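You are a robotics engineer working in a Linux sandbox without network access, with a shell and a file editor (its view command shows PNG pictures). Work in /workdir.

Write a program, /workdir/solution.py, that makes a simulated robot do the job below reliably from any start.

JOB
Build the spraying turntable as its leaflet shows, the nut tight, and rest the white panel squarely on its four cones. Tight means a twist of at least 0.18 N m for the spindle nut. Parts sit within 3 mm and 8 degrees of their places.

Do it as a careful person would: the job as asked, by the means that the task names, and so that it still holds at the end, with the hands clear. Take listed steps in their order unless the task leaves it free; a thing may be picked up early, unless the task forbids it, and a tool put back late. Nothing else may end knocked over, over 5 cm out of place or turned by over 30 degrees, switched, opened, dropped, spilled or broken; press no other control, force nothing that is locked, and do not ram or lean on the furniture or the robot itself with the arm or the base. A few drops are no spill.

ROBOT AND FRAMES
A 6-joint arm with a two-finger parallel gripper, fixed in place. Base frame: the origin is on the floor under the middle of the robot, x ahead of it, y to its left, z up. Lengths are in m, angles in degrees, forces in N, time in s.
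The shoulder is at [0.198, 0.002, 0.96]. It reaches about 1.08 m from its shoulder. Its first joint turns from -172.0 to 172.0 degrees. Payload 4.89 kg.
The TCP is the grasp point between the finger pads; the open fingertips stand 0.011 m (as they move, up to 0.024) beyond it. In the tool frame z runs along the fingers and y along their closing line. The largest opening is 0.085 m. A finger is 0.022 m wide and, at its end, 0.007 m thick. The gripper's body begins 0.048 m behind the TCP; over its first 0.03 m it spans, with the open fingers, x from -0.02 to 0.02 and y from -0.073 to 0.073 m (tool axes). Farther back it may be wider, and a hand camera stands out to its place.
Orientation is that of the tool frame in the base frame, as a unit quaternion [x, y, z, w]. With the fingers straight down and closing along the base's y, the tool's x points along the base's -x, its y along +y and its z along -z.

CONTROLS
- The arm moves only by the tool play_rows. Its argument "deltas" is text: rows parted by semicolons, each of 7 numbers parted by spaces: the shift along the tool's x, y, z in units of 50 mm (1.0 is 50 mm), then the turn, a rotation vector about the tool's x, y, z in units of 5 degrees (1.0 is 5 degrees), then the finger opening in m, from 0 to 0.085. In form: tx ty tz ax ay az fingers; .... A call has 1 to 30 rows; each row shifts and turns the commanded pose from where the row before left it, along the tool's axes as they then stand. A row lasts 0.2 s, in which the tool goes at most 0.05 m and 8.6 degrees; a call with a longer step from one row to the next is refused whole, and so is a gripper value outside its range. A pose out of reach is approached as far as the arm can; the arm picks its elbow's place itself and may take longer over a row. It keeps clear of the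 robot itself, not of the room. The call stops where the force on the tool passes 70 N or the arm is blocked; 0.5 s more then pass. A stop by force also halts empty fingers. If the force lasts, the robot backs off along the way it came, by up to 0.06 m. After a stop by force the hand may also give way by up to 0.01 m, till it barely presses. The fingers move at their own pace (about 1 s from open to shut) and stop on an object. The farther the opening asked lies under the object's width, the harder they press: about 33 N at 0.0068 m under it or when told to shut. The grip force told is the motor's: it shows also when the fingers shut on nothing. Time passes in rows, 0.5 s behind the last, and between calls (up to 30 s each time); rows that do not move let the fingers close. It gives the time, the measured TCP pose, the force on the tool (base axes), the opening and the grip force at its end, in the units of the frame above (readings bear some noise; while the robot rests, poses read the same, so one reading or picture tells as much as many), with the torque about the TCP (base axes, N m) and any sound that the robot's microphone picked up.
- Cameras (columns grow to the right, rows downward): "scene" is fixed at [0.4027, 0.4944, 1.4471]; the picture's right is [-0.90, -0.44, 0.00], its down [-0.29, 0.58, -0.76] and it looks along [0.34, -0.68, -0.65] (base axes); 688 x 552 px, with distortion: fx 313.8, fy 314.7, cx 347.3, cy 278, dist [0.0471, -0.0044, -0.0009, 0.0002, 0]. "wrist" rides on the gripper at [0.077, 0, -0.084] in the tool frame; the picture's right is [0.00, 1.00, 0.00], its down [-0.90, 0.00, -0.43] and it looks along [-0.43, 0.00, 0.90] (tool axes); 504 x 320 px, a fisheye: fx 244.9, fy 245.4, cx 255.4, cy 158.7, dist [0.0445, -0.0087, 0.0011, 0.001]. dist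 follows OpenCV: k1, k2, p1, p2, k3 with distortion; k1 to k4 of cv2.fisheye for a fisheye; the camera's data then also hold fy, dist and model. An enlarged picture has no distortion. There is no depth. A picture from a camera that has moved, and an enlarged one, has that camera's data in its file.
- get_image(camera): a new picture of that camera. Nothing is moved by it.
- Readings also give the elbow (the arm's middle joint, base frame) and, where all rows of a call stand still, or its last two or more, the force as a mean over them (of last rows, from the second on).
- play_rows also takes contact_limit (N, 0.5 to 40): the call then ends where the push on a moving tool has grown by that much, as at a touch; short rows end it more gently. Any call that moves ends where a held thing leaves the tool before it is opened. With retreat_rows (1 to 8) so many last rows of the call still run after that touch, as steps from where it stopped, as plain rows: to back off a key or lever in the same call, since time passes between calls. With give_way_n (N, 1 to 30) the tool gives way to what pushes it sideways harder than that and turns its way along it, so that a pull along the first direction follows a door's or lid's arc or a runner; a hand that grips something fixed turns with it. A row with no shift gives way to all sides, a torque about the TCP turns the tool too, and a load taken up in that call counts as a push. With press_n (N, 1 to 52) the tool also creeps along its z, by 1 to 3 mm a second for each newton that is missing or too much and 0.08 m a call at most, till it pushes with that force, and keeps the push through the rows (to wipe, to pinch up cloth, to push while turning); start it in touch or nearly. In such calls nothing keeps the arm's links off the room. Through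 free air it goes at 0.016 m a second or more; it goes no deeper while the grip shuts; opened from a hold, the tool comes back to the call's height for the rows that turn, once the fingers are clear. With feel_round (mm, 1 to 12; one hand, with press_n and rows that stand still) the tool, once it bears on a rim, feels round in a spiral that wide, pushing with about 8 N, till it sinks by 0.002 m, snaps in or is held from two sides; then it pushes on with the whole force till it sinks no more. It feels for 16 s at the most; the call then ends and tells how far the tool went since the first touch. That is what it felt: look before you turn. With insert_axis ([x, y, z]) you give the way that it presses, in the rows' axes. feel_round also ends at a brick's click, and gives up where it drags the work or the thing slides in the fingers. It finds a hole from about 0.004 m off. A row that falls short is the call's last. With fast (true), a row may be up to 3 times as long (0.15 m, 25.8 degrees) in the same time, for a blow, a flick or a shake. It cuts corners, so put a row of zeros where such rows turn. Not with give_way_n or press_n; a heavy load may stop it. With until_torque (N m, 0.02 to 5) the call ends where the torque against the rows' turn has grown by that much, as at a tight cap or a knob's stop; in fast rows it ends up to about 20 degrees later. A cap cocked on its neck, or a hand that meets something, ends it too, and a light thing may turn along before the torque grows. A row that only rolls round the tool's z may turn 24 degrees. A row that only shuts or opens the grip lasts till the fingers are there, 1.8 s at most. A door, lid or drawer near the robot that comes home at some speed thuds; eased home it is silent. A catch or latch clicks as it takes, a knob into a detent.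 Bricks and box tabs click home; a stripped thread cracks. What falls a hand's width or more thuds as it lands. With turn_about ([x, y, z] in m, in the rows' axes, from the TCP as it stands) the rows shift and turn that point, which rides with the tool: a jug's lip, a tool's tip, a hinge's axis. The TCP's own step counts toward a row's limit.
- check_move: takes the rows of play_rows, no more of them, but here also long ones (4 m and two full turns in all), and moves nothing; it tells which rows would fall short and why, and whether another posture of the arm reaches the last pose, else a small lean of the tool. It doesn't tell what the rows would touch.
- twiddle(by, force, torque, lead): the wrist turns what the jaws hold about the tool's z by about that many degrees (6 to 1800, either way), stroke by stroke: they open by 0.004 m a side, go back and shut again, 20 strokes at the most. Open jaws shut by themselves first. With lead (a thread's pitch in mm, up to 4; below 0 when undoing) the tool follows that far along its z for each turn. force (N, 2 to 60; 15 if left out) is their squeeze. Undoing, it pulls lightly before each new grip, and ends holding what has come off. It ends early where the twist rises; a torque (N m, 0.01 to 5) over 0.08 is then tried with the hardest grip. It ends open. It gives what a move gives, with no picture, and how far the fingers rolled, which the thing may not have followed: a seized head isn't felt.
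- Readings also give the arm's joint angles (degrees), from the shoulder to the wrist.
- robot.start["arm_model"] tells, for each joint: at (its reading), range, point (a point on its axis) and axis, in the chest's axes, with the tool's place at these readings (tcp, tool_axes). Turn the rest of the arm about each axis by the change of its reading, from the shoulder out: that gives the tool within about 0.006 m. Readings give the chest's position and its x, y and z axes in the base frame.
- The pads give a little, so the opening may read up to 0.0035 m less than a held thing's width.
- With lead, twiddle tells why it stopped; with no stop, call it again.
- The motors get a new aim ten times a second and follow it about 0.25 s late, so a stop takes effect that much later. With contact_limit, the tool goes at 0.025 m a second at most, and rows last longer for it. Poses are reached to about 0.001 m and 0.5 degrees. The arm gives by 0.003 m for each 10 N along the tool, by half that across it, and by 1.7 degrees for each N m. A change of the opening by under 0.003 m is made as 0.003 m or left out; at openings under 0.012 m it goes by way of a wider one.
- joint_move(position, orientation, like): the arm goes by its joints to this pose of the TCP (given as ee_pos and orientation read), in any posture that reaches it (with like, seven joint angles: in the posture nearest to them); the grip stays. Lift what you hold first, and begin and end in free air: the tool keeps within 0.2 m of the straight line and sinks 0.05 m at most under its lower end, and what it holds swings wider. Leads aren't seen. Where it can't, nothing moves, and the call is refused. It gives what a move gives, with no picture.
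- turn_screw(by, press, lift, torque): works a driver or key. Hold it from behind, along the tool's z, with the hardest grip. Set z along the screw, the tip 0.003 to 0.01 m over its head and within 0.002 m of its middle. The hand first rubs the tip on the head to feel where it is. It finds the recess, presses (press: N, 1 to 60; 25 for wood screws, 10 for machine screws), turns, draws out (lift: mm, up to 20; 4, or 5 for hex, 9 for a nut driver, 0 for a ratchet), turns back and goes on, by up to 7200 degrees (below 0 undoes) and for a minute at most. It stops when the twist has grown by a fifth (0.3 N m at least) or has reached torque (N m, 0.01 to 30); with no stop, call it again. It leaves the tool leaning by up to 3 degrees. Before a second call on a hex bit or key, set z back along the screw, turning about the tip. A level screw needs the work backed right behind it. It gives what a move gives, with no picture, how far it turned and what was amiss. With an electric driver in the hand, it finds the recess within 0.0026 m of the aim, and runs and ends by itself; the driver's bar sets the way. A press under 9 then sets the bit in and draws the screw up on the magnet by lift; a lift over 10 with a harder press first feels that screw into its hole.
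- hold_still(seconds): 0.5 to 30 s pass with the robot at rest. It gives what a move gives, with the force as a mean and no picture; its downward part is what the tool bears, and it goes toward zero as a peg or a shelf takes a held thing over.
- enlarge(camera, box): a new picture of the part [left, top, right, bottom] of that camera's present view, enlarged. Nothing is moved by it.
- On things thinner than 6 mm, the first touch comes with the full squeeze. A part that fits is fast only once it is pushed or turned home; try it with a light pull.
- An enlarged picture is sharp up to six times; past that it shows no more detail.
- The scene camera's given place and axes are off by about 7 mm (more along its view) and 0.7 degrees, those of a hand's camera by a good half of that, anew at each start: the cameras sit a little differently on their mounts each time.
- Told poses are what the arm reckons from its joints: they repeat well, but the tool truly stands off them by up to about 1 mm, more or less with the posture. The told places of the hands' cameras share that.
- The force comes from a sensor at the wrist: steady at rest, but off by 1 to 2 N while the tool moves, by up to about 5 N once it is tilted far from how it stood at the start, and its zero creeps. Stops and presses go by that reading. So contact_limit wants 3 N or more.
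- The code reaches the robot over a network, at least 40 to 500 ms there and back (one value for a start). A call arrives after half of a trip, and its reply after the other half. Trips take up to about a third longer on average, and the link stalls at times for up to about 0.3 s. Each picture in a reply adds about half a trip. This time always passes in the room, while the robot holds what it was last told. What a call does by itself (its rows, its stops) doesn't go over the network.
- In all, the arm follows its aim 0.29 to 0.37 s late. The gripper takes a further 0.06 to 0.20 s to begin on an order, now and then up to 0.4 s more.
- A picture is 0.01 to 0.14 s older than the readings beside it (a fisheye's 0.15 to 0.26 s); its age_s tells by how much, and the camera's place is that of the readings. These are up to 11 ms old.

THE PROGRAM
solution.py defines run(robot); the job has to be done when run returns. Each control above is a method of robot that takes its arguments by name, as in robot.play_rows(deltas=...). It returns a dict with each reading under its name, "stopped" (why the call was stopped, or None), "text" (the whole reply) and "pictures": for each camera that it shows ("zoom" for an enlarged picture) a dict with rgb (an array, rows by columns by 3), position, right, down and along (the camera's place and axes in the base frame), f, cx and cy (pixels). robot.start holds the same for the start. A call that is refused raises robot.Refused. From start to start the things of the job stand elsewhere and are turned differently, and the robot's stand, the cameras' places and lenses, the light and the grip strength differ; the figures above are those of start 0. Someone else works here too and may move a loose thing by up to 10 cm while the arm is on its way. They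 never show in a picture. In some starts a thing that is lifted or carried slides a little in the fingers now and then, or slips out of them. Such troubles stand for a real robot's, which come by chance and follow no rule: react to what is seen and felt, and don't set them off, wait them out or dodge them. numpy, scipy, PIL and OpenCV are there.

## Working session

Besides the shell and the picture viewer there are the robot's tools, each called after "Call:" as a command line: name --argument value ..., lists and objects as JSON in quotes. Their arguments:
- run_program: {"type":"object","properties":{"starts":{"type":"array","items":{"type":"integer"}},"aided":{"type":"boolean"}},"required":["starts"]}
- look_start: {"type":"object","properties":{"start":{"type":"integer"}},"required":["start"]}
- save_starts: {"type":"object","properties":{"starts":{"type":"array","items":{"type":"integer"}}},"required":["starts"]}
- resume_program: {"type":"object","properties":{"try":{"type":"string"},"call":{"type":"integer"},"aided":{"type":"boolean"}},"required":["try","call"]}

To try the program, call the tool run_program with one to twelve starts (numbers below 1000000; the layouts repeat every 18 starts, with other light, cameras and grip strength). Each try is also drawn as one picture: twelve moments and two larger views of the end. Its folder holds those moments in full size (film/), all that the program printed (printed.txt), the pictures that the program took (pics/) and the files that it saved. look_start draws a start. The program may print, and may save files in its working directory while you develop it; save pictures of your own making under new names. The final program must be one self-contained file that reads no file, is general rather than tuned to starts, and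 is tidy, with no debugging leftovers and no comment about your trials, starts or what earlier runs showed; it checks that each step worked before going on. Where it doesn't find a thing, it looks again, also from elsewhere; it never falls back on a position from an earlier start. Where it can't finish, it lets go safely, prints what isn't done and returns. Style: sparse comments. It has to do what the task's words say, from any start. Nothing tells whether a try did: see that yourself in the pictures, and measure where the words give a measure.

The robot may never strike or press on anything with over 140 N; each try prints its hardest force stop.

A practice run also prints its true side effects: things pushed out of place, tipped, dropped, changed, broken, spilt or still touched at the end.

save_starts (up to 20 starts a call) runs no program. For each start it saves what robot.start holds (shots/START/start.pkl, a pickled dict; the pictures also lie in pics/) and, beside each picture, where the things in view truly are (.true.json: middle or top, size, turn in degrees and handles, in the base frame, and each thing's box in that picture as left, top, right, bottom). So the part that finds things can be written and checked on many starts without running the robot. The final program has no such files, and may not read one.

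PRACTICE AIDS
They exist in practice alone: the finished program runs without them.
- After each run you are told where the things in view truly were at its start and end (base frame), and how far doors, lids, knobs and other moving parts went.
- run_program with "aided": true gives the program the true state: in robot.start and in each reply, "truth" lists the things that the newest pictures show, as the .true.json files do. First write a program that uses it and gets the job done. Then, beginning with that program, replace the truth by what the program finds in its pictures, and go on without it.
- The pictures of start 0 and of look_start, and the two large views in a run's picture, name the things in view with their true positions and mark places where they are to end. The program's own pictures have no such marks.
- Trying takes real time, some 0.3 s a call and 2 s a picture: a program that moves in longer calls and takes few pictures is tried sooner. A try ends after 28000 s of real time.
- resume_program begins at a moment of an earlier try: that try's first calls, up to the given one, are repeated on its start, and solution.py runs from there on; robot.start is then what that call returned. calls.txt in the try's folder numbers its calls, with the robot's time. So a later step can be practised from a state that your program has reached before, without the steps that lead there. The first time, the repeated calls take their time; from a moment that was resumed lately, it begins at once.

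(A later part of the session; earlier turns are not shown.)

View /workdir/runs/002_start15/film.png

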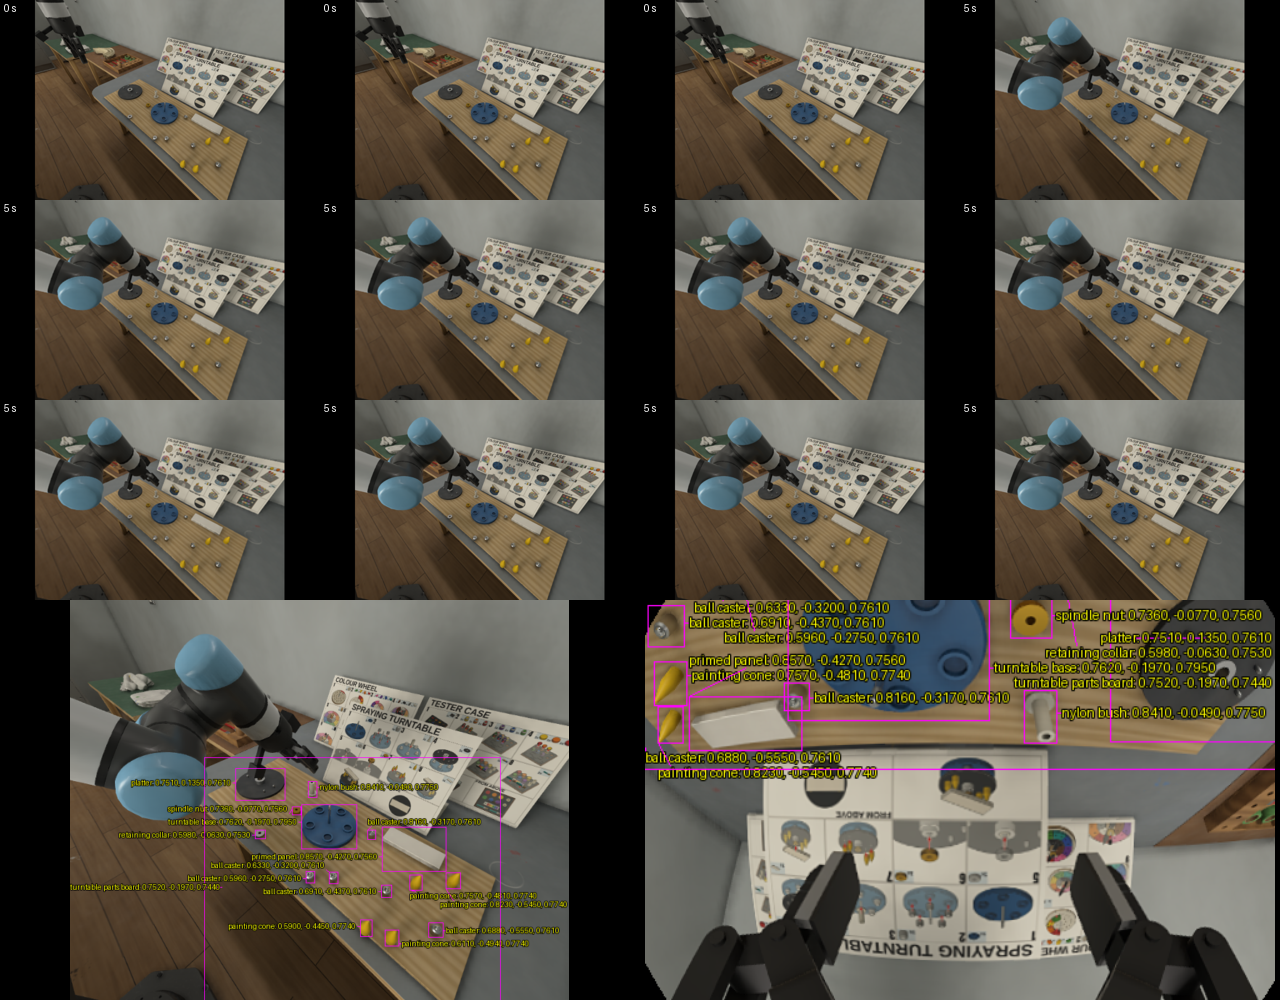

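View /workdir/runs/002_start15/pics/001_zoom.png

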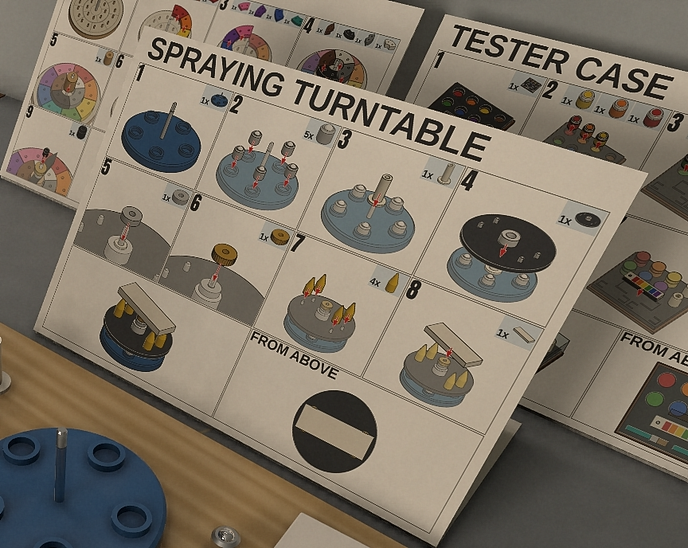

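```bash
cd /workdir; cat > mont.py <<'EOF'
import sys, cv2, numpy as np
def mont(files, out, cols=3, w=None):
    ims=[cv2.imread(f) if isinstance(f,str) else f for f in files]
    if w: ims=[cv2.resize(i,(w,int(i.shape[0]*w/i.shape[1])),interpolation=cv2.INTER_AREA if i.shape[1]>w else cv2.INTER_CUBIC) for i in ims]
    H=max(i.shape[0] for i in ims); W=max(i.shape[1] for i in ims)
    rows=(len(ims)+cols-1)//cols
    M=np.zeros((rows*H,cols*W,3),np.uint8)
    for k,i in enumerate(ims):
        M[k//cols*H:k//cols*H+i.shape[0],k%cols*W:k%cols*W+i.shape[1]]=i
    cv2.imwrite(out,M)
if __name__=='__main__':
    mont(sys.argv[4:],sys.argv[1],int(sys.argv[2]),int(sys.argv[3]) or None)
EOF
P=runs/002_start15/pics; python3 mont.py pics/a.png 2 0 $P/00[2-5]_zoom.png; python3 mont.py pics/b.png 2 0 $P/00[6-9]_zoom.png
```

```text
(no output)
```

View /workdir/pics/a.png

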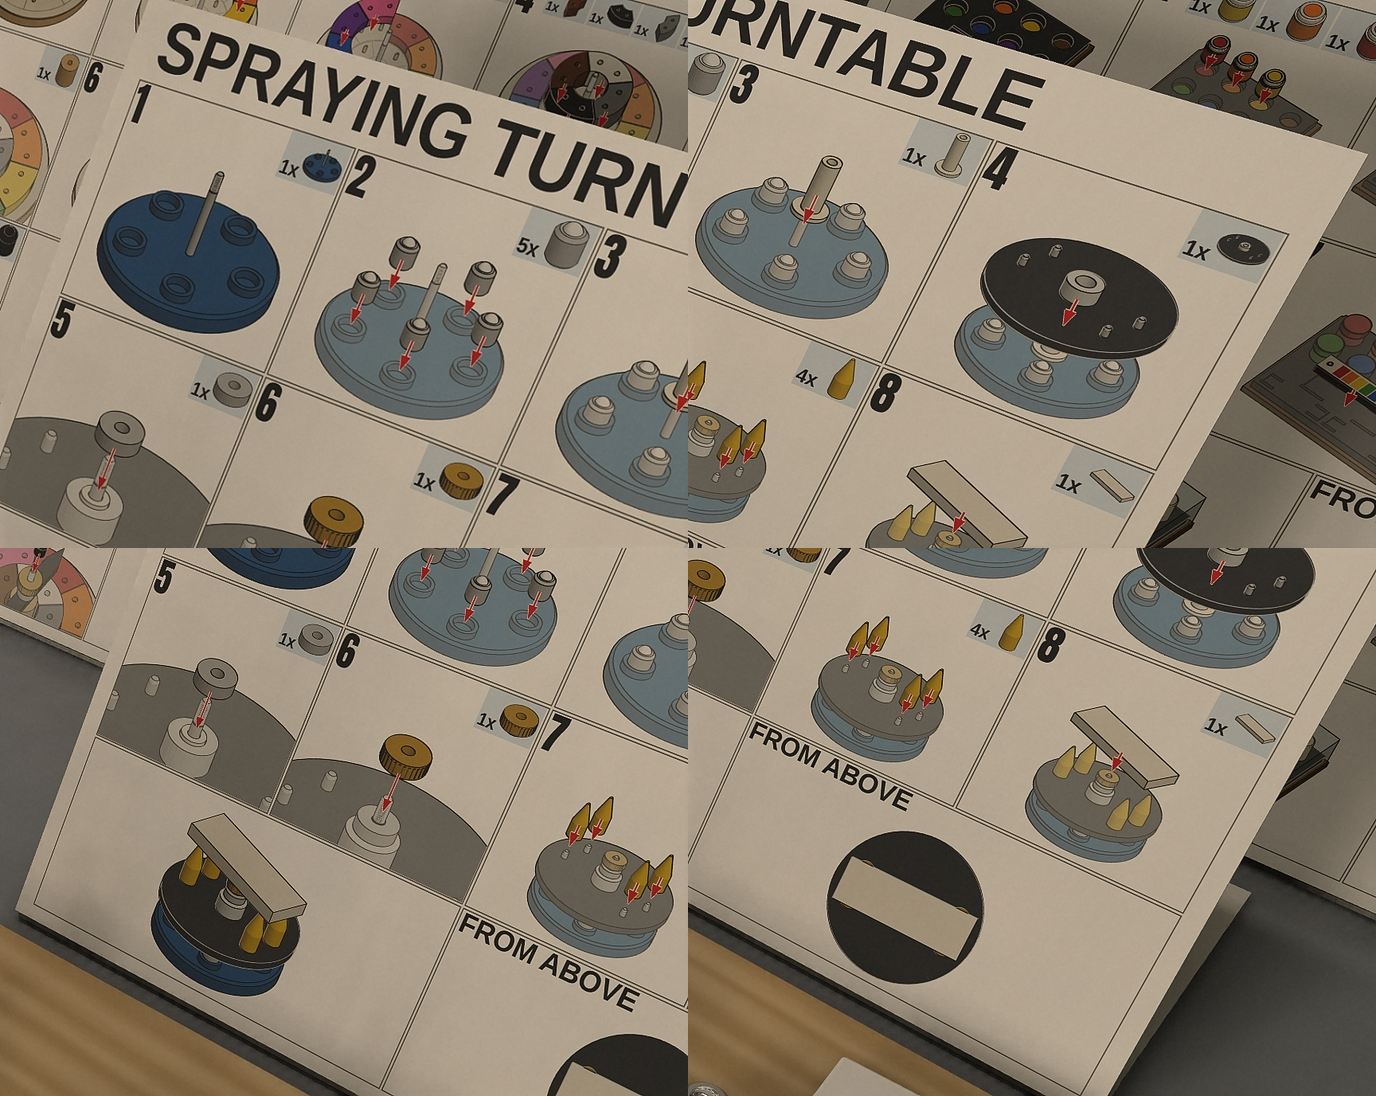

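View /workdir/pics/b.png

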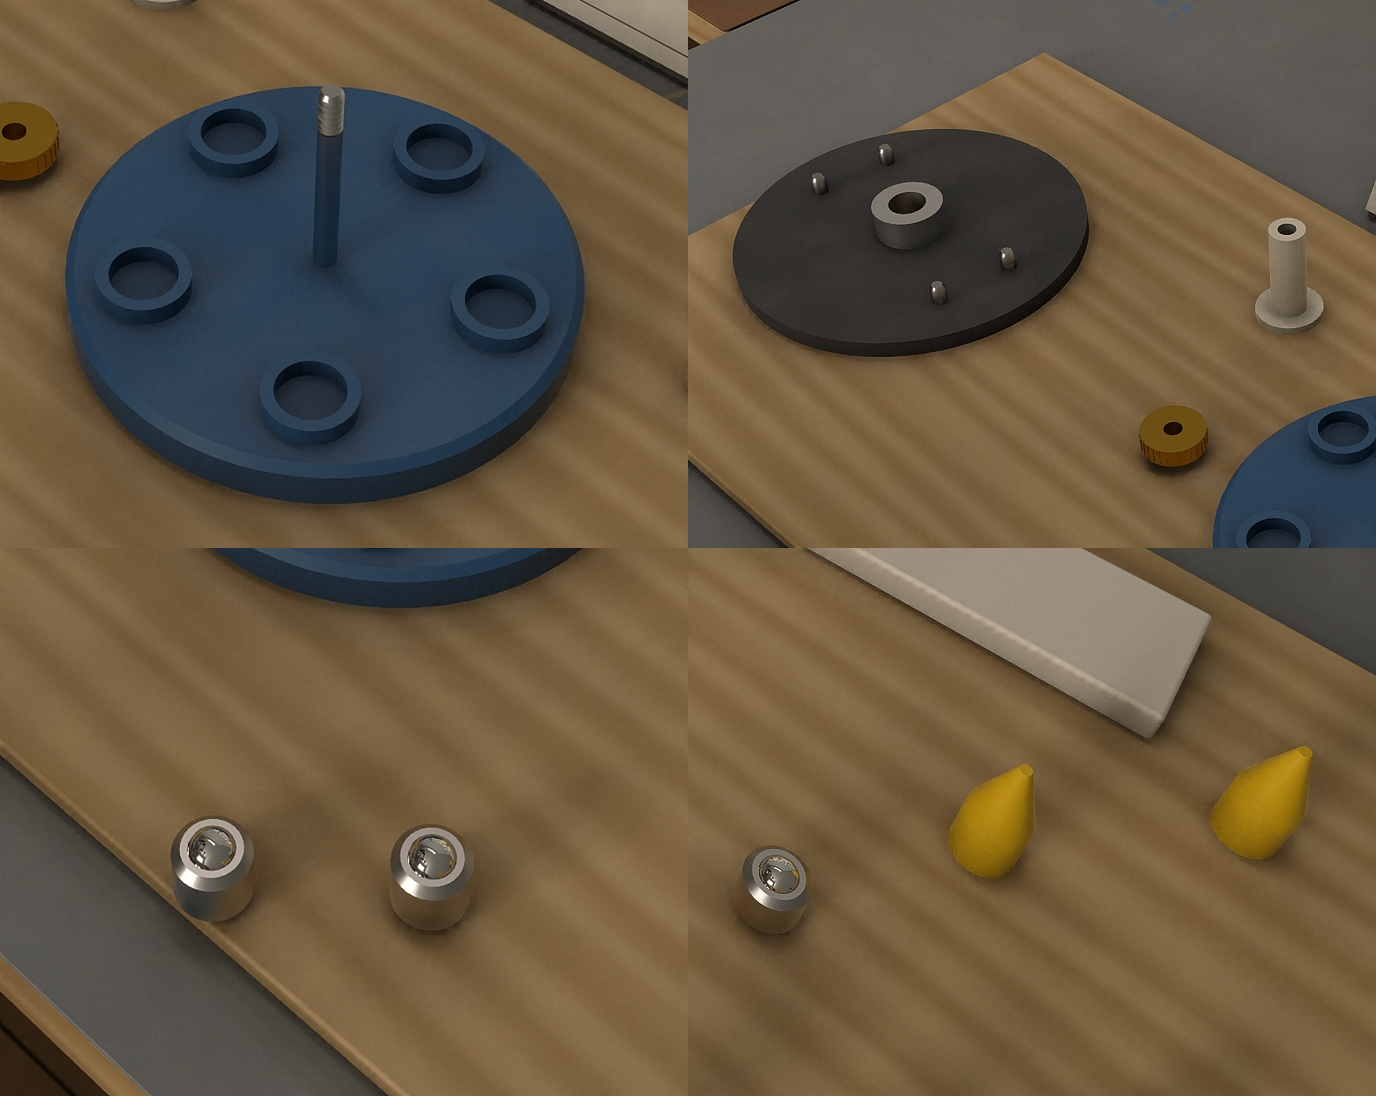

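```bash
cd /workdir; cat > solution.py <<'EOF'
import numpy as np, cv2, time, pickle
from scipy.spatial.transform import Rotation as Rot

DOWN = np.diag([-1.0, 1.0, -1.0])
def hand(yaw, tilt=0):
    return Rot.from_euler('z', yaw, degrees=True).as_matrix() @ DOWN @ Rot.from_euler('y', tilt, degrees=True).as_matrix()

def run(robot):
    S = dict(r=robot.start, gap=0.085)
    log = []
    def pose():
        return np.array(S['r']['ee_pos']), Rot.from_quat(S['r']['orientation']).as_matrix()
    def go(p, R, gap=None, **kw):
        if gap is not None: S['gap'] = gap
        p0, R0 = pose()
        rv = Rot.from_matrix(R0.T @ R).as_rotvec()
        n = int(max(1, np.ceil(np.linalg.norm(p - p0) / 0.035), np.ceil(np.degrees(np.linalg.norm(rv)) / 8)))
        rows = []
        for i in range(n):
            Ri = R0 @ Rot.from_rotvec(rv * i / n).as_matrix()
            rows.append(' '.join('%.5f' % v for v in [*(Ri.T @ (p - p0) / n / 0.05), *(np.degrees(rv) / n / 5), S['gap']]))
        for k in range(0, n, 30):
            S['r'] = robot.play_rows(deltas='; '.join(rows[k:k + 30]), **kw)
        p1, R1 = pose()
        print('go n', n, 'err', np.round((p1 - p) * 1000, 2), np.round(np.degrees(Rot.from_matrix(R1 @ R.T).as_rotvec()), 2), S['r']['stopped'], S['r']['joint angles'], S['r']['clock'], S['r']['force'])
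    def still():
        p0, R0 = pose()
        S['r'] = robot.hold_still(seconds=0.5)
        p1, R1 = pose()
        print('   still moved', np.round((p1 - p0) * 1000, 2), np.round(np.degrees(Rot.from_matrix(R1 @ R0.T).as_rotvec()), 2))
    def zoom(name, pt, rad):
        p, R = pose()
        w = robot.start['pictures']['wrist']
        c = R.T @ (np.array(pt) - p) - [0.0776, 0, -0.084]
        d = np.array([c[1], c @ [-0.9029, 0, -0.4301], c @ [-0.4301, 0, 0.9029]])
        th = np.arctan2(np.hypot(d[0], d[1]), d[2])
        uv = d[:2] / np.hypot(d[0], d[1]) * th * (1 + 0.0445 * th ** 2) * w['f'] + [w['cx'], w['cy']]
        h = rad / np.linalg.norm(d) * w['f']
        box = [int(max(0, uv[0] - h)), int(max(0, uv[1] - h)), int(min(504, uv[0] + h)), int(min(320, uv[1] + h))]
        r = robot.enlarge(camera='wrist', box=box)
        z = r['pictures']['zoom']
        print(name, box, r['text'], z['f'], z['cx'], z['cy'], z['rgb'].shape)
        log.append((name, z, S['r']['ee_pos'], S['r']['orientation'], r.get('truth')))
    def full(name):
        r = robot.get_image(camera='wrist')
        log.append((name, r['pictures']['wrist'], S['r']['ee_pos'], S['r']['orientation'], r.get('truth')))
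    B = np.array([0.762, -0.197, 0.763])
    go(B + [0, 0, 0.36], hand(0)); still(); full('high')
    for yaw in (0, 90, -90):
        go(B + [0, 0, 0.13], hand(yaw)); still(); go(B + [0, 0, 0.13], hand(yaw)); still()
        full('basef'); zoom('base', B, 0.09)
    go(B + [0, 0, 0.13], hand(0)); still()
    for name, p, rad in (('caster', [0.691, -0.437, 0.761], .02), ('cone', [0.757, -0.481, 0.774], .03), ('panel', [0.857, -0.427, 0.756], .09), ('nut', [0.736, -0.077, 0.756], .02), ('bush', [0.841, -0.049, 0.775], .03),
                         ('collar', [0.598, -0.063, 0.753], .02), ('platter', [0.751, 0.135, 0.761], .1)):
        p = np.array(p)
        go(np.array([p[0], p[1], 0.885]), hand(0)); still(); zoom(name, p, rad)
        if name in ('caster', 'nut', 'collar', 'cone', 'bush'):
            go(np.array([p[0], p[1], 0.785]), hand(0), 0.05); still(); zoom(name, p, rad)
            if name == 'caster': full('low')
            go(np.array([p[0], p[1], 0.885]), hand(0), 0.085)
    pickle.dump(log, open('log.pkl', 'wb'))
EOF
```

```text
(no output)
```

Call:
run_program --starts '[15]' --aided true

```text
start 15: the program ran to its end; ended at 73 s after 65 calls; force stops 0; side effects: none; picture: runs/003_start15/film.png
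truly, at the start (base frame, m): ball caster middle [0.691, -0.437, 0.761], turned 33.0 degrees; ball caster middle [0.633, -0.32, 0.761], turned 71.0 degrees; ball caster middle [0.816, -0.317, 0.761], turned 46.0 degrees; ball caster middle [0.596, -0.275, 0.761], turned 0.0 degrees; ball caster middle [0.688, -0.555, 0.761], turned 79.0 degrees; nylon bush middle [0.841, -0.049, 0.775], turned 29.0 degrees; platter middle [0.751, 0.135, 0.761], turned -96.0 degrees; retaining collar middle [0.598, -0.063, 0.753], turned 57.0 degrees; painting cone middle [0.59, -0.445, 0.774], turned -69.0 degrees; painting cone middle [0.757, -0.481, 0.774], turned -145.0 degrees; painting cone middle [0.823, -0.545, 0.774], turned -102.0 degrees; painting cone middle [0.611, -0.494, 0.774], turned 122.0 degrees; primed panel middle [0.857, -0.427, 0.756], turned -87.0 degrees; spindle nut middle [0.736, -0.077, 0.756], turned 116.0 degrees
truly, at the end (base frame, m): ball caster middle [0.691, -0.437, 0.761], turned 33.0 degrees; ball caster middle [0.633, -0.32, 0.761], turned 71.0 degrees; ball caster middle [0.816, -0.317, 0.761], turned 46.0 degrees; ball caster middle [0.596, -0.275, 0.761], turned 0.0 degrees; ball caster middle [0.688, -0.555, 0.761], turned 79.0 degrees; nylon bush middle [0.841, -0.049, 0.775], turned 29.0 degrees; platter middle [0.751, 0.135, 0.761], turned -96.0 degrees; retaining collar middle [0.598, -0.063, 0.753], turned 57.0 degrees; painting cone middle [0.59, -0.445, 0.774], turned -69.0 degrees; painting cone middle [0.757, -0.481, 0.774], turned -145.0 degrees; painting cone middle [0.823, -0.545, 0.774], turned -102.0 degrees; painting cone middle [0.611, -0.494, 0.774], turned 122.0 degrees; primed panel middle [0.857, -0.427, 0.756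], turned -87.0 degrees; spindle nut middle [0.736, -0.077, 0.756], turned 116.0 degrees; turntable base middle [0.762, -0.197, 0.795], turned -90.0 degrees; turntable parts board middle [0.752, -0.197, 0.744], turned -90.0 degrees
.11  0.11] None [-36.7, 71.4, 0.0, 14.0, 85.4, 89.8, -36.8] 45.4 [0.0, -0.5, 0.3]
   still moved [-0.1 -0.3  1. ] [ 0.11 -0.11  0.  ]
panel [157, 38, 351, 231] 2.29 times; it has an f, cx and cy of its own 560.8 255.8 319.4 (504, 504, 3)
go n 11 err [ 0.8  0.9 -2.5] [-0.34  0.    0.11] None [-17.7, 32.3, 0.0, 87.5, 119.9, 90.3, -17.7] 49.6 [0.5, -0.5, 0.8]
   still moved [ 0.2 -0.3  0.1] [0. 0. 0.]
nut [233, 113, 277, 157] 7.68 times; it has an f, cx and cy of its own 1880.2 254.7 435.6 (504, 504, 3)
go n 3 err [0.2 0.1 0.4] [ 0.11  0.23 -0.34] None [-17.9, 39.9, 0.0, 91.2, 131.0, 89.9, -17.6] 52.4 [0.1, -0.7, 0.3]
   still moved [-0.1  0.   0.3] [-0.   -0.11 -0.  ]
nut [219, 160, 290, 232] 6.79 times; it has an f, cx and cy of its own 1661.8 258.2 -8.7 (504, 504, 3)
go n 3 err [-0.2 -0.1 -0.2] [ 0.   -0.11  0.23] None [-17.9, 32.1, 0.0, 87.5, 119.7, 89.9, -18.1] 55.1 [0.4, -0.5, -0.2]
go n 4 err [-0.2 -0.4  0.1] [-0.11  0.34 -0.34] None [-13.5, 45.4, 0.0, 64.0, 109.1, 90.1, -13.2] 56.7 [-0.2, 0.1, 0.0]
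   still moved [-0.1  0.   0. ] [ 0.11 -0.11 -0.  ]
bush [220, 108, 290, 178] 7.07 times; it has an f, cx and cy of its own 1731.7 254.4 365.4 (504, 504, 3)
go n 3 err [0.9 0.1 0.2] [ 0.   -0.34  0.23] None [-13.5, 51.4, 0.0, 69.0, 120.7, 89.9, -13.7] 59.4 [0.6, -0.4, 0.5]
   still moved [0.  0.  0.1] [0. 0. 0.]
bush [194, 156, 315, 277] 3.81 times; it has an f, cx and cy of its own 932.1 255.8 11.0 (504, 504, 3)
go n 3 err [-0.1 -0.2 -0.5] [0.   0.23 0.23] None [-13.4, 45.4, 0.0, 64.2, 109.4, 90.1, -13.6] 62.1 [-0.1, -0.3, -0.4]
go n 7 err [-0.2  1.2 -0.3] [ 0.11 -0.34 -0.23] None [-21.0, 15.8, 0.0, 112.4, 128.4, 89.8, -20.8] 64.3 [0.3, -0.7, 0.1]
   still moved [0.4 0.4 0. ] [0.   0.23 0.  ]
collar [232, 112, 274, 155] 7.68 times; it has an f, cx and cy of its own 1880.2 270.5 447.6 (504, 504, 3)
go n 3 err [-0.3 -0.5  0.5] [ 0.11  0.   -0.23] None [-21.1, 26.4, 0.0, 116.7, 143.1, 89.9, -20.9] 67.0 [-0.2, 0.4, 0.9]
   still moved [-0.1  0.1  0. ] [-0.   -0.11 -0.  ]
collar [221, 159, 290, 229] 7.00 times; it has an f, cx and cy of its own 1713.7 250.9 -1.9 (504, 504, 3)
go n 3 err [-0.2  0.3 -0.8] [-0.34  0.23  0.34] None [-20.8, 16.0, 0.0, 112.1, 128.0, 90.3, -21.1] 69.7 [-0.3, -0.3, 0.4]
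go n 8 err [1.3 0.2 1.5] [-0.11  0.11 -0.23] None [0.1, 35.1, 0.0, 82.1, 117.1, 90.1, 0.4] 72.1 [0.2, 0.0, 0.3]
   still moved [ 0.1 -0.5  0.1] [ 0.11 -0.11 -0.  ]
platter [145, 25, 365, 245] 1.95 times; it has an f, cx and cy of its own 477.5 252.9 311.8 (504, 504, 3)
```

```bash
cd /workdir; ls runs/003*; cat runs/003*/printed.txt | cut -c1-190 | head -50
```

```text
calls.txt
film
film.png
log.pkl
pics
printed.txt
solution.py
go n 12 err [-0.4  0.5 -1. ] [0.11 0.11 0.  ] None [-26.3, 32.3, 0.0, 51.1, 83.3, 90.0, -26.3] 3.1 [0.1, -0.3, -0.4]
   still moved [0.4 0.1 0.3] [-0.11 -0.11  0.  ]
go n 7 err [ 0.2 -0.4  0. ] [0. 0. 0.] None [-26.3, 37.7, 0.0, 76.6, 114.2, 90.0, -26.3] 6.7 [0.8, -0.4, 0.2]
   still moved [0.  0.  0.5] [0. 0. 0.]
go n 1 err [ 0.2 -0.5 -0.7] [0. 0. 0.] None [-26.3, 37.7, 0.0, 76.7, 114.4, 90.0, -26.3] 8.8 [0.4, -0.1, 0.4]
   still moved [0. 0. 0.] [0. 0. 0.]
base [158, 37, 353, 232] 2.27 times; it has an f, cx and cy of its own 557.0 251.5 319.1 (504, 504, 3)
go n 12 err [ 0.3 -0.4  0.3] [ 0.    0.16 -0.16] None [-26.3, 37.7, 0.0, 76.5, 114.1, 90.0, -116.2] 13.5 [0.0, 0.1, 0.3]
   still moved [0.  0.  0.1] [0. 0. 0.]
go n 1 err [-0.2  0.5  0.4] [0.   0.16 0.32] None [-26.2, 37.6, 0.0, 76.7, 114.2, 90.0, -116.5] 15.6 [-0.2, 0.4, 0.1]
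   still moved [0. 0. 0.] [0. 0. 0.]
base [158, 37, 351, 231] 2.30 times; it has an f, cx and cy of its own 563.4 254.4 321.0 (504, 504, 3)
go n 23 err [0.7 1.5 0.3] [-1.0000e-01 -2.9000e-01 -1.2074e+02] None [-26.0, 37.6, 0.0, 76.8, 114.6, 90.3, -175.4] 19.5 [0.2, -0.5, 0.3]
   still moved [-0.4 -0.3  0.1] [-0.03 -0.11  0.  ]
go n 16 err [1.  1.9 0.4] [   0.     -0.39 -120.85] None [-26.0, 37.6, 0.0, 76.8, 114.6, 90.3, -175.3] 21.6 [0.1, -0.5, -0.1]
   still moved [0. 0. 0.] [-0.    0.    0.11]
base [160, 38, 353, 231] 2.30 times; it has an f, cx and cy of its own 564.1 248.6 319.6 (504, 504, 3)
go n 19 err [-0.4  1.   0.5] [0.   0.34 0.  ] None [-26.2, 37.7, 0.0, 76.5, 113.9, 90.1, -26.2] 27.7 [0.6, 0.0, 0.3]
   still moved [0. 0. 0.] [ 0.   -0.    0.11]
go n 8 err [-0.5 -0.7 -1. ] [0.   0.   0.11] None [-44.8, 43.2, 0.0, 68.4, 111.6, 90.0, -45.0] 31.2 [0.3, 0.0, 0.6]
   still moved [0.1 0.2 0.2] [-0.23 -0.   -0.  ]
caster [234, 115, 278, 160] 7.68 times; it has an f, cx and cy of its own 1880.2 247.0 416.4 (504, 504, 3)
go n 3 err [-0.2  0.6  0.7] [ 0.23 -0.23 -0.34] None [-44.8, 49.5, 0.0, 72.6, 122.1, 89.7, -44.6] 33.9 [-0.1, -0.2, 0.2]
   still moved [ 0.2 -0.2 -0.2] [0. 0. 0.]
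caster [217, 165, 291, 238] 6.56 times; it has an f, cx and cy of its own 1607.6 261.6 -38.4 (504, 504, 3)
go n 3 err [ 0.2  0.7 -0.4] [0.   0.11 0.23] None [-44.7, 43.2, 0.0, 68.2, 111.3, 90.1, -44.8] 36.8 [0.0, -0.1, 0.4]
go n 3 err [-0.5 -0.5 -0.1] [0.11 0.23 0.11] None [-43.7, 55.9, 0.0, 44.6, 100.2, 90.1, -43.9] 38.2 [0.6, 0.0, 0.1]
   still moved [ 0.  -0.1  0.3] [ 0.   -0.11 -0.  ]
cone [220, 108, 290, 178] 7.07 times; it has an f, cx and cy of its own 1731.7 254.4 365.4 (504, 504, 3)
go n 3 err [ 0.7 -0.1  0.1] [-0.23 -0.11 -0.34] None [-43.7, 60.7, 0.0, 50.5, 111.4, 90.1, -43.3] 40.9 [0.4, 0.1, -0.2]
   still moved [0.  0.1 0.1] [0. 0. 0.]
cone [195, 156, 315, 276] 3.84 times; it has an f, cx and cy of its own 941.0 253.5 11.3 (504, 504, 3)
go n 3 err [-0.1 -0.8  0.2] [0.11 0.11 0.11] None [-43.8, 55.8, 0.0, 44.7, 100.4, 90.0, -43.9] 43.7 [-0.2, -0.3, 0.3]
go n 4 err [-0.3  0.9 -0.1] [ 0.11 -0.11  0.11] None [-36.7, 71.4, 0.0, 14.0, 85.4, 89.8, -36.8] 45.4 [0.0, -0.5, 0.3]
   still moved [-0.1 -0.3  1. ] [ 0.11 -0.11  0.  ]
panel [157, 38, 351, 231] 2.29 times; it has an f, cx and cy of its own 560.8 255.8 319.4 (504, 504, 3)
go n 11 err [ 0.8  0.9 -2.5] [-0.34  0.    0.11] None [-17.7, 32.3, 0.0, 87.5, 119.9, 90.3, -17.7] 49.6 [0.5, -0.5, 0.8]
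   still moved [ 0.2 -0.3  0.1] [0. 0. 0.]
nut [233, 113, 277, 157] 7.68 times; it has an f, cx and cy of its own 1880.2 254.7 435.6 (504, 504, 3)
go n 3 err [0.2 0.1 0.4] [ 0.11  0.23 -0.34] None [-17.9, 39.9, 0.0, 91.2, 131.0, 89.9, -17.6] 52.4 [0.1, -0.7, 0.3]
   still moved [-0.1  0.   0.3] [-0.   -0.11 -0.  ]
nut [219, 160, 290, 232] 6.79 times; it has an f, cx and cy of its own 1661.8 258.2 -8.7 (504, 504, 3)
go n 3 err [-0.2 -0.1 -0.2] [ 0.   -0.11  0.23] None [-17.9, 32.1, 0.0, 87.5, 119.7, 89.9, -18.1] 55.1 [0.4, -0.5, -0.2]
go n 4 err [-0.2 -0.4  0.1] [-0.11  0.34 -0.34] None [-13.5, 45.4, 0.0, 64.0, 109.1, 90.1, -13.2] 56.7 [-0.2, 0.1, 0.0]
   still moved [-0.1  0.   0. ] [ 0.11 -0.11 -0.  ]
bush [220, 108, 290, 178] 7.07 times; it has an f, cx and cy of its own 1731.7 254.4 365.4 (504, 504, 3)
go n 3 err [0.9 0.1 0.2] [ 0.   -0.34  0.23] None [-13.5, 51.4, 0.0, 69.0, 120.7, 89.9, -13.7] 59.4 [0.6, -0.4, 0.5]
   still moved [0.  0.  0.1] [0. 0. 0.]
bush [194, 156, 315, 277] 3.81 times; it has an f, cx and cy of its own 932.1 255.8 11.0 (504, 504, 3)
go n 3 err [-0.1 -0.2 -0.5] [0.   0.23 0.23] None [-13.4, 45.4, 0.0, 64.2, 109.4, 90.1, -13.6] 62.1 [-0.1, -0.3, -0.4]
```

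```bash
cd /workdir; python3 -c "
import pickle,cv2
from mont import mont
L=pickle.load(open('runs/003_start15/log.pkl','rb'))
print([(i,l[0]) for i,l in enumerate(L)])
ims=[l[1]['rgb'][:,:,::-1].copy() for l in L]
mont([ims[i] for i in (0,1,9,2,4,12)],'pics/a.png',3)
mont([ims[i] for i in (7,8,10,11,13,14,15,16,17,18,19)],'pics/b.png',4)
print(L[2][4])
"
```

```text
[(0, 'high'), (1, 'basef'), (2, 'base'), (3, 'basef'), (4, 'base'), (5, 'basef'), (6, 'base'), (7, 'caster'), (8, 'caster'), (9, 'low'), (10, 'cone'), (11, 'cone'), (12, 'panel'), (13, 'nut'), (14, 'nut'), (15, 'bush'), (16, 'bush'), (17, 'collar'), (18, 'collar'), (19, 'platter')]
[{'name': 'ball caster', 'centre': [0.691, -0.437, 0.761], 'size': [0.022, 0.022, 0.025], 'yaw': 33.0, 'tilt': 0, 'foot_top_z': [0.749, 0.774]}, {'name': 'ball caster', 'centre': [0.633, -0.32, 0.761], 'size': [0.022, 0.022, 0.025], 'yaw': 71.0, 'tilt': 0, 'foot_top_z': [0.749, 0.774]}, {'name': 'ball caster', 'centre': [0.816, -0.317, 0.761], 'size': [0.022, 0.022, 0.025], 'yaw': 46.0, 'tilt': 0, 'foot_top_z': [0.749, 0.774]}, {'name': 'ball caster', 'centre': [0.596, -0.275, 0.761], 'size': [0.022, 0.022, 0.025], 'yaw': 0.0, 'tilt': 0, 'foot_top_z': [0.749, 0.774]}, {'name': 'ball caster', 'centre': [0.688, -0.555, 0.761], 'size': [0.022, 0.022, 0.025], 'yaw': 79.0, 'tilt': 0, 'foot_top_z': [0.749, 0.774]}, {'name': 'nylon bush', 'centre': [0.841, -0.049, 0.775], 'size': [0.034, 0.032, 0.052], 'yaw': 29.0, 'tilt': 0, 'foot_top_z': [0.749, 0.801]}, {'name': 'platter', 'centre': [0.751, 0.135, 0.761], 'size': [0.18, 0.18, 0.025], 'yaw': -96.0, 'tilt': 0, 'foot_top_z': [0.749, 0.774]}, {'name': 'retaining collar', 'centre': [0.598, -0.063, 0.753], 'size': [0.028, 0.027, 0.008], 'yaw': 57.0, 'tilt': 0, 'foot_top_z': [0.749, 0.757]},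 {'name': 'painting cone', 'centre': [0.59, -0.445, 0.774], 'size': [0.022, 0.022, 0.05], 'yaw': -69.0, 'tilt': 0, 'foot_top_z': [0.749, 0.799]}, {'name': 'painting cone', 'centre': [0.757, -0.481, 0.774], 'size': [0.022, 0.022, 0.05], 'yaw': -145.0, 'tilt': 0, 'foot_top_z': [0.749, 0.799]}, {'name': 'painting cone', 'centre': [0.823, -0.545, 0.774], 'size': [0.022, 0.022, 0.05], 'yaw': -102.0, 'tilt': 0, 'foot_top_z': [0.749, 0.799]}, {'name': 'painting cone', 'centre': [0.611, -0.494, 0.774], 'size': [0.022, 0.022, 0.05], 'yaw': 122.0, 'tilt': 0, 'foot_top_z': [0.749, 0.799]}, {'name': 'primed panel', 'centre': [0.857, -0.427, 0.756], 'size': [0.16, 0.056, 0.015], 'yaw': -87.0, 'tilt': 0, 'foot_top_z': [0.749, 0.764]}, {'name': 'spindle nut', 'centre': [0.736, -0.077, 0.756], 'size': [0.03, 0.03, 0.014], 'yaw': 116.0, 'tilt': 0, 'foot_top_z': [0.749, 0.763]}, {'name': 'turntable base', 'centre': [0.762, -0.197, 0.795], 'size': [0.17, 0.17, 0.092], 'yaw': -90.0, 'tilt': 0, 'foot_top_z': [0.749, 0.841]}, {'name': 'turntable parts board', 'centre': [0.752, -0.197, 0.744], 'size': [0.85, 0.33, 0.009], 'yaw': -90.0, 'tilt': 0, 'foot_top_z': [0.74, 0.749]}]
```

View /workdir/pics/a.png

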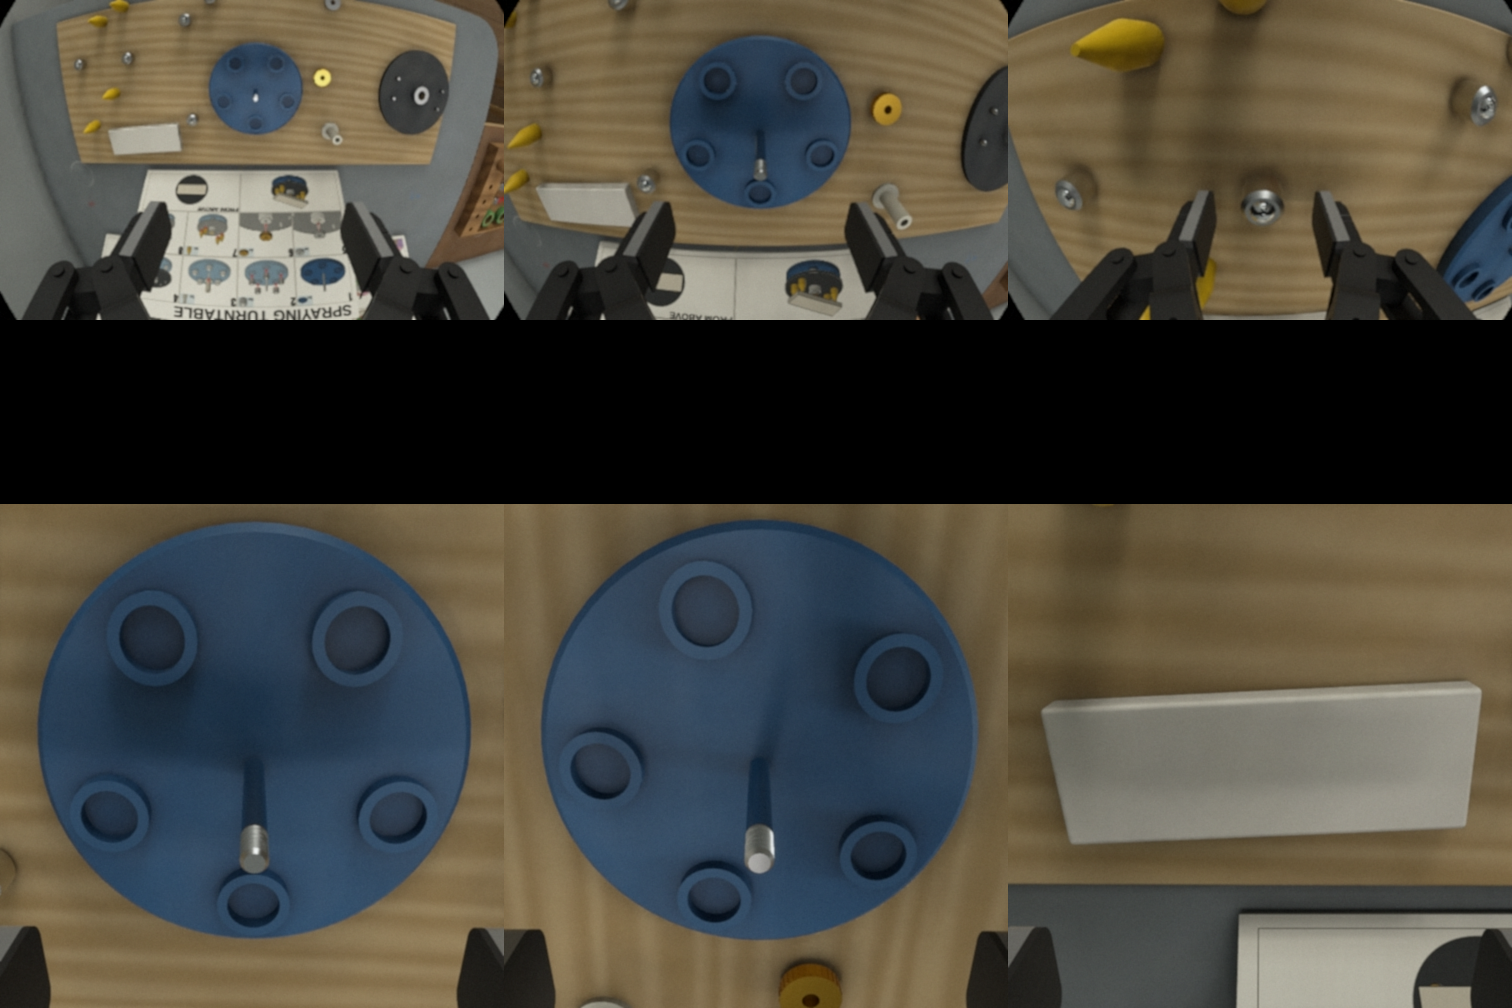

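View /workdir/pics/b.png

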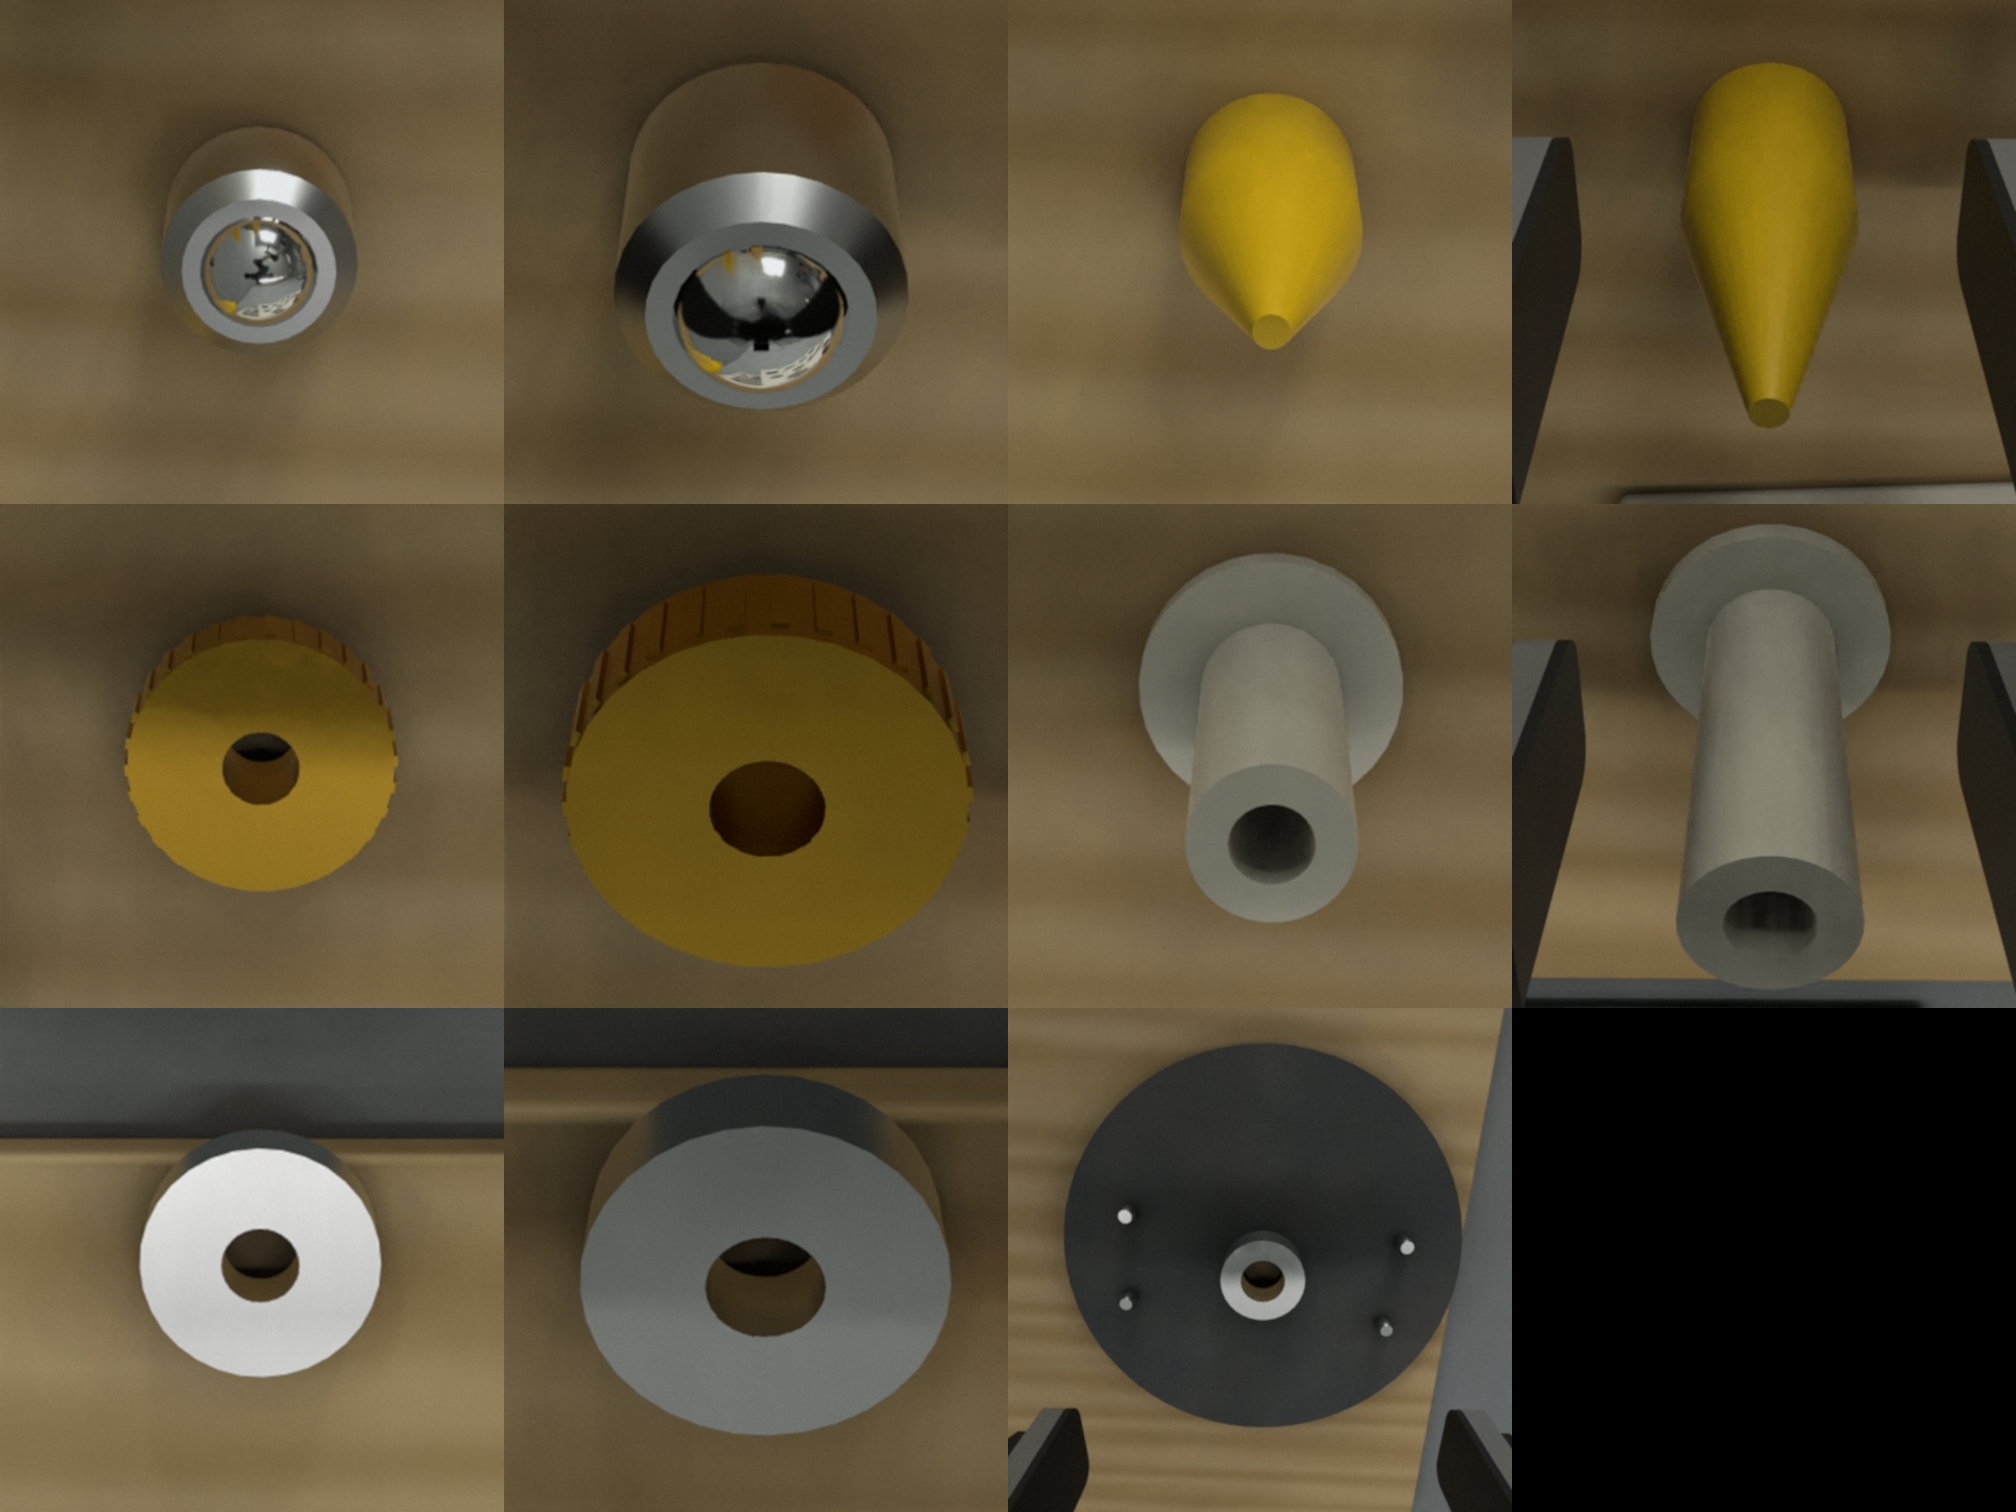

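```bash
cd /workdir; cat > meas.py <<'EOF'
import pickle, cv2, numpy as np
from scipy.spatial.transform import Rotation as Rot
from scipy.optimize import least_squares
from mont import mont
L=pickle.load(open('runs/003_start15/log.pkl','rb'))
def cam(z,cal):
    R0=np.array([z['right'],z['down'],z['along']]).T
    u,_,vt=np.linalg.svd(R0); R0=u@vt
    return z['position']+R0@cal[:3], R0@Rot.from_rotvec(cal[3:]).as_matrix()
def proj(z,cal,P):
    C,R=cam(z,cal); d=(P-C)@R
    return d[:,:2]/d[:,2:]*z['f']+[z['cx'],z['cy']]
def rect(z,cal,c,half,n=600):
    g=np.linspace(-half,half,n); X,Y=np.meshgrid(g,g)
    P=np.c_[X.ravel()+c[0],-Y.ravel()+c[1],np.full(n*n,c[2])]
    uv=proj(z,cal,P).astype(np.float32).reshape(n,n,2)
    return cv2.remap(z['rgb'],uv[...,0],uv[...,1],cv2.INTER_CUBIC)
if __name__=='__main__':
    ims=[]
    for i in (2,4,6):
        im=rect(L[i][1],np.zeros(6),[0.762,-0.197,0.768],0.1,800)
        im=np.clip(im*2.0,0,255).astype(np.uint8)[:,:,::-1].copy()
        for k in range(0,800,40):
            cv2.line(im,(k,395),(k,405),(0,0,255)); cv2.line(im,(395,k),(405,k),(0,0,255))
        ims.append(im)
    mont(ims[:2],'pics/a.png',2)
EOF
python3 meas.py
```

```text
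(no output)
```

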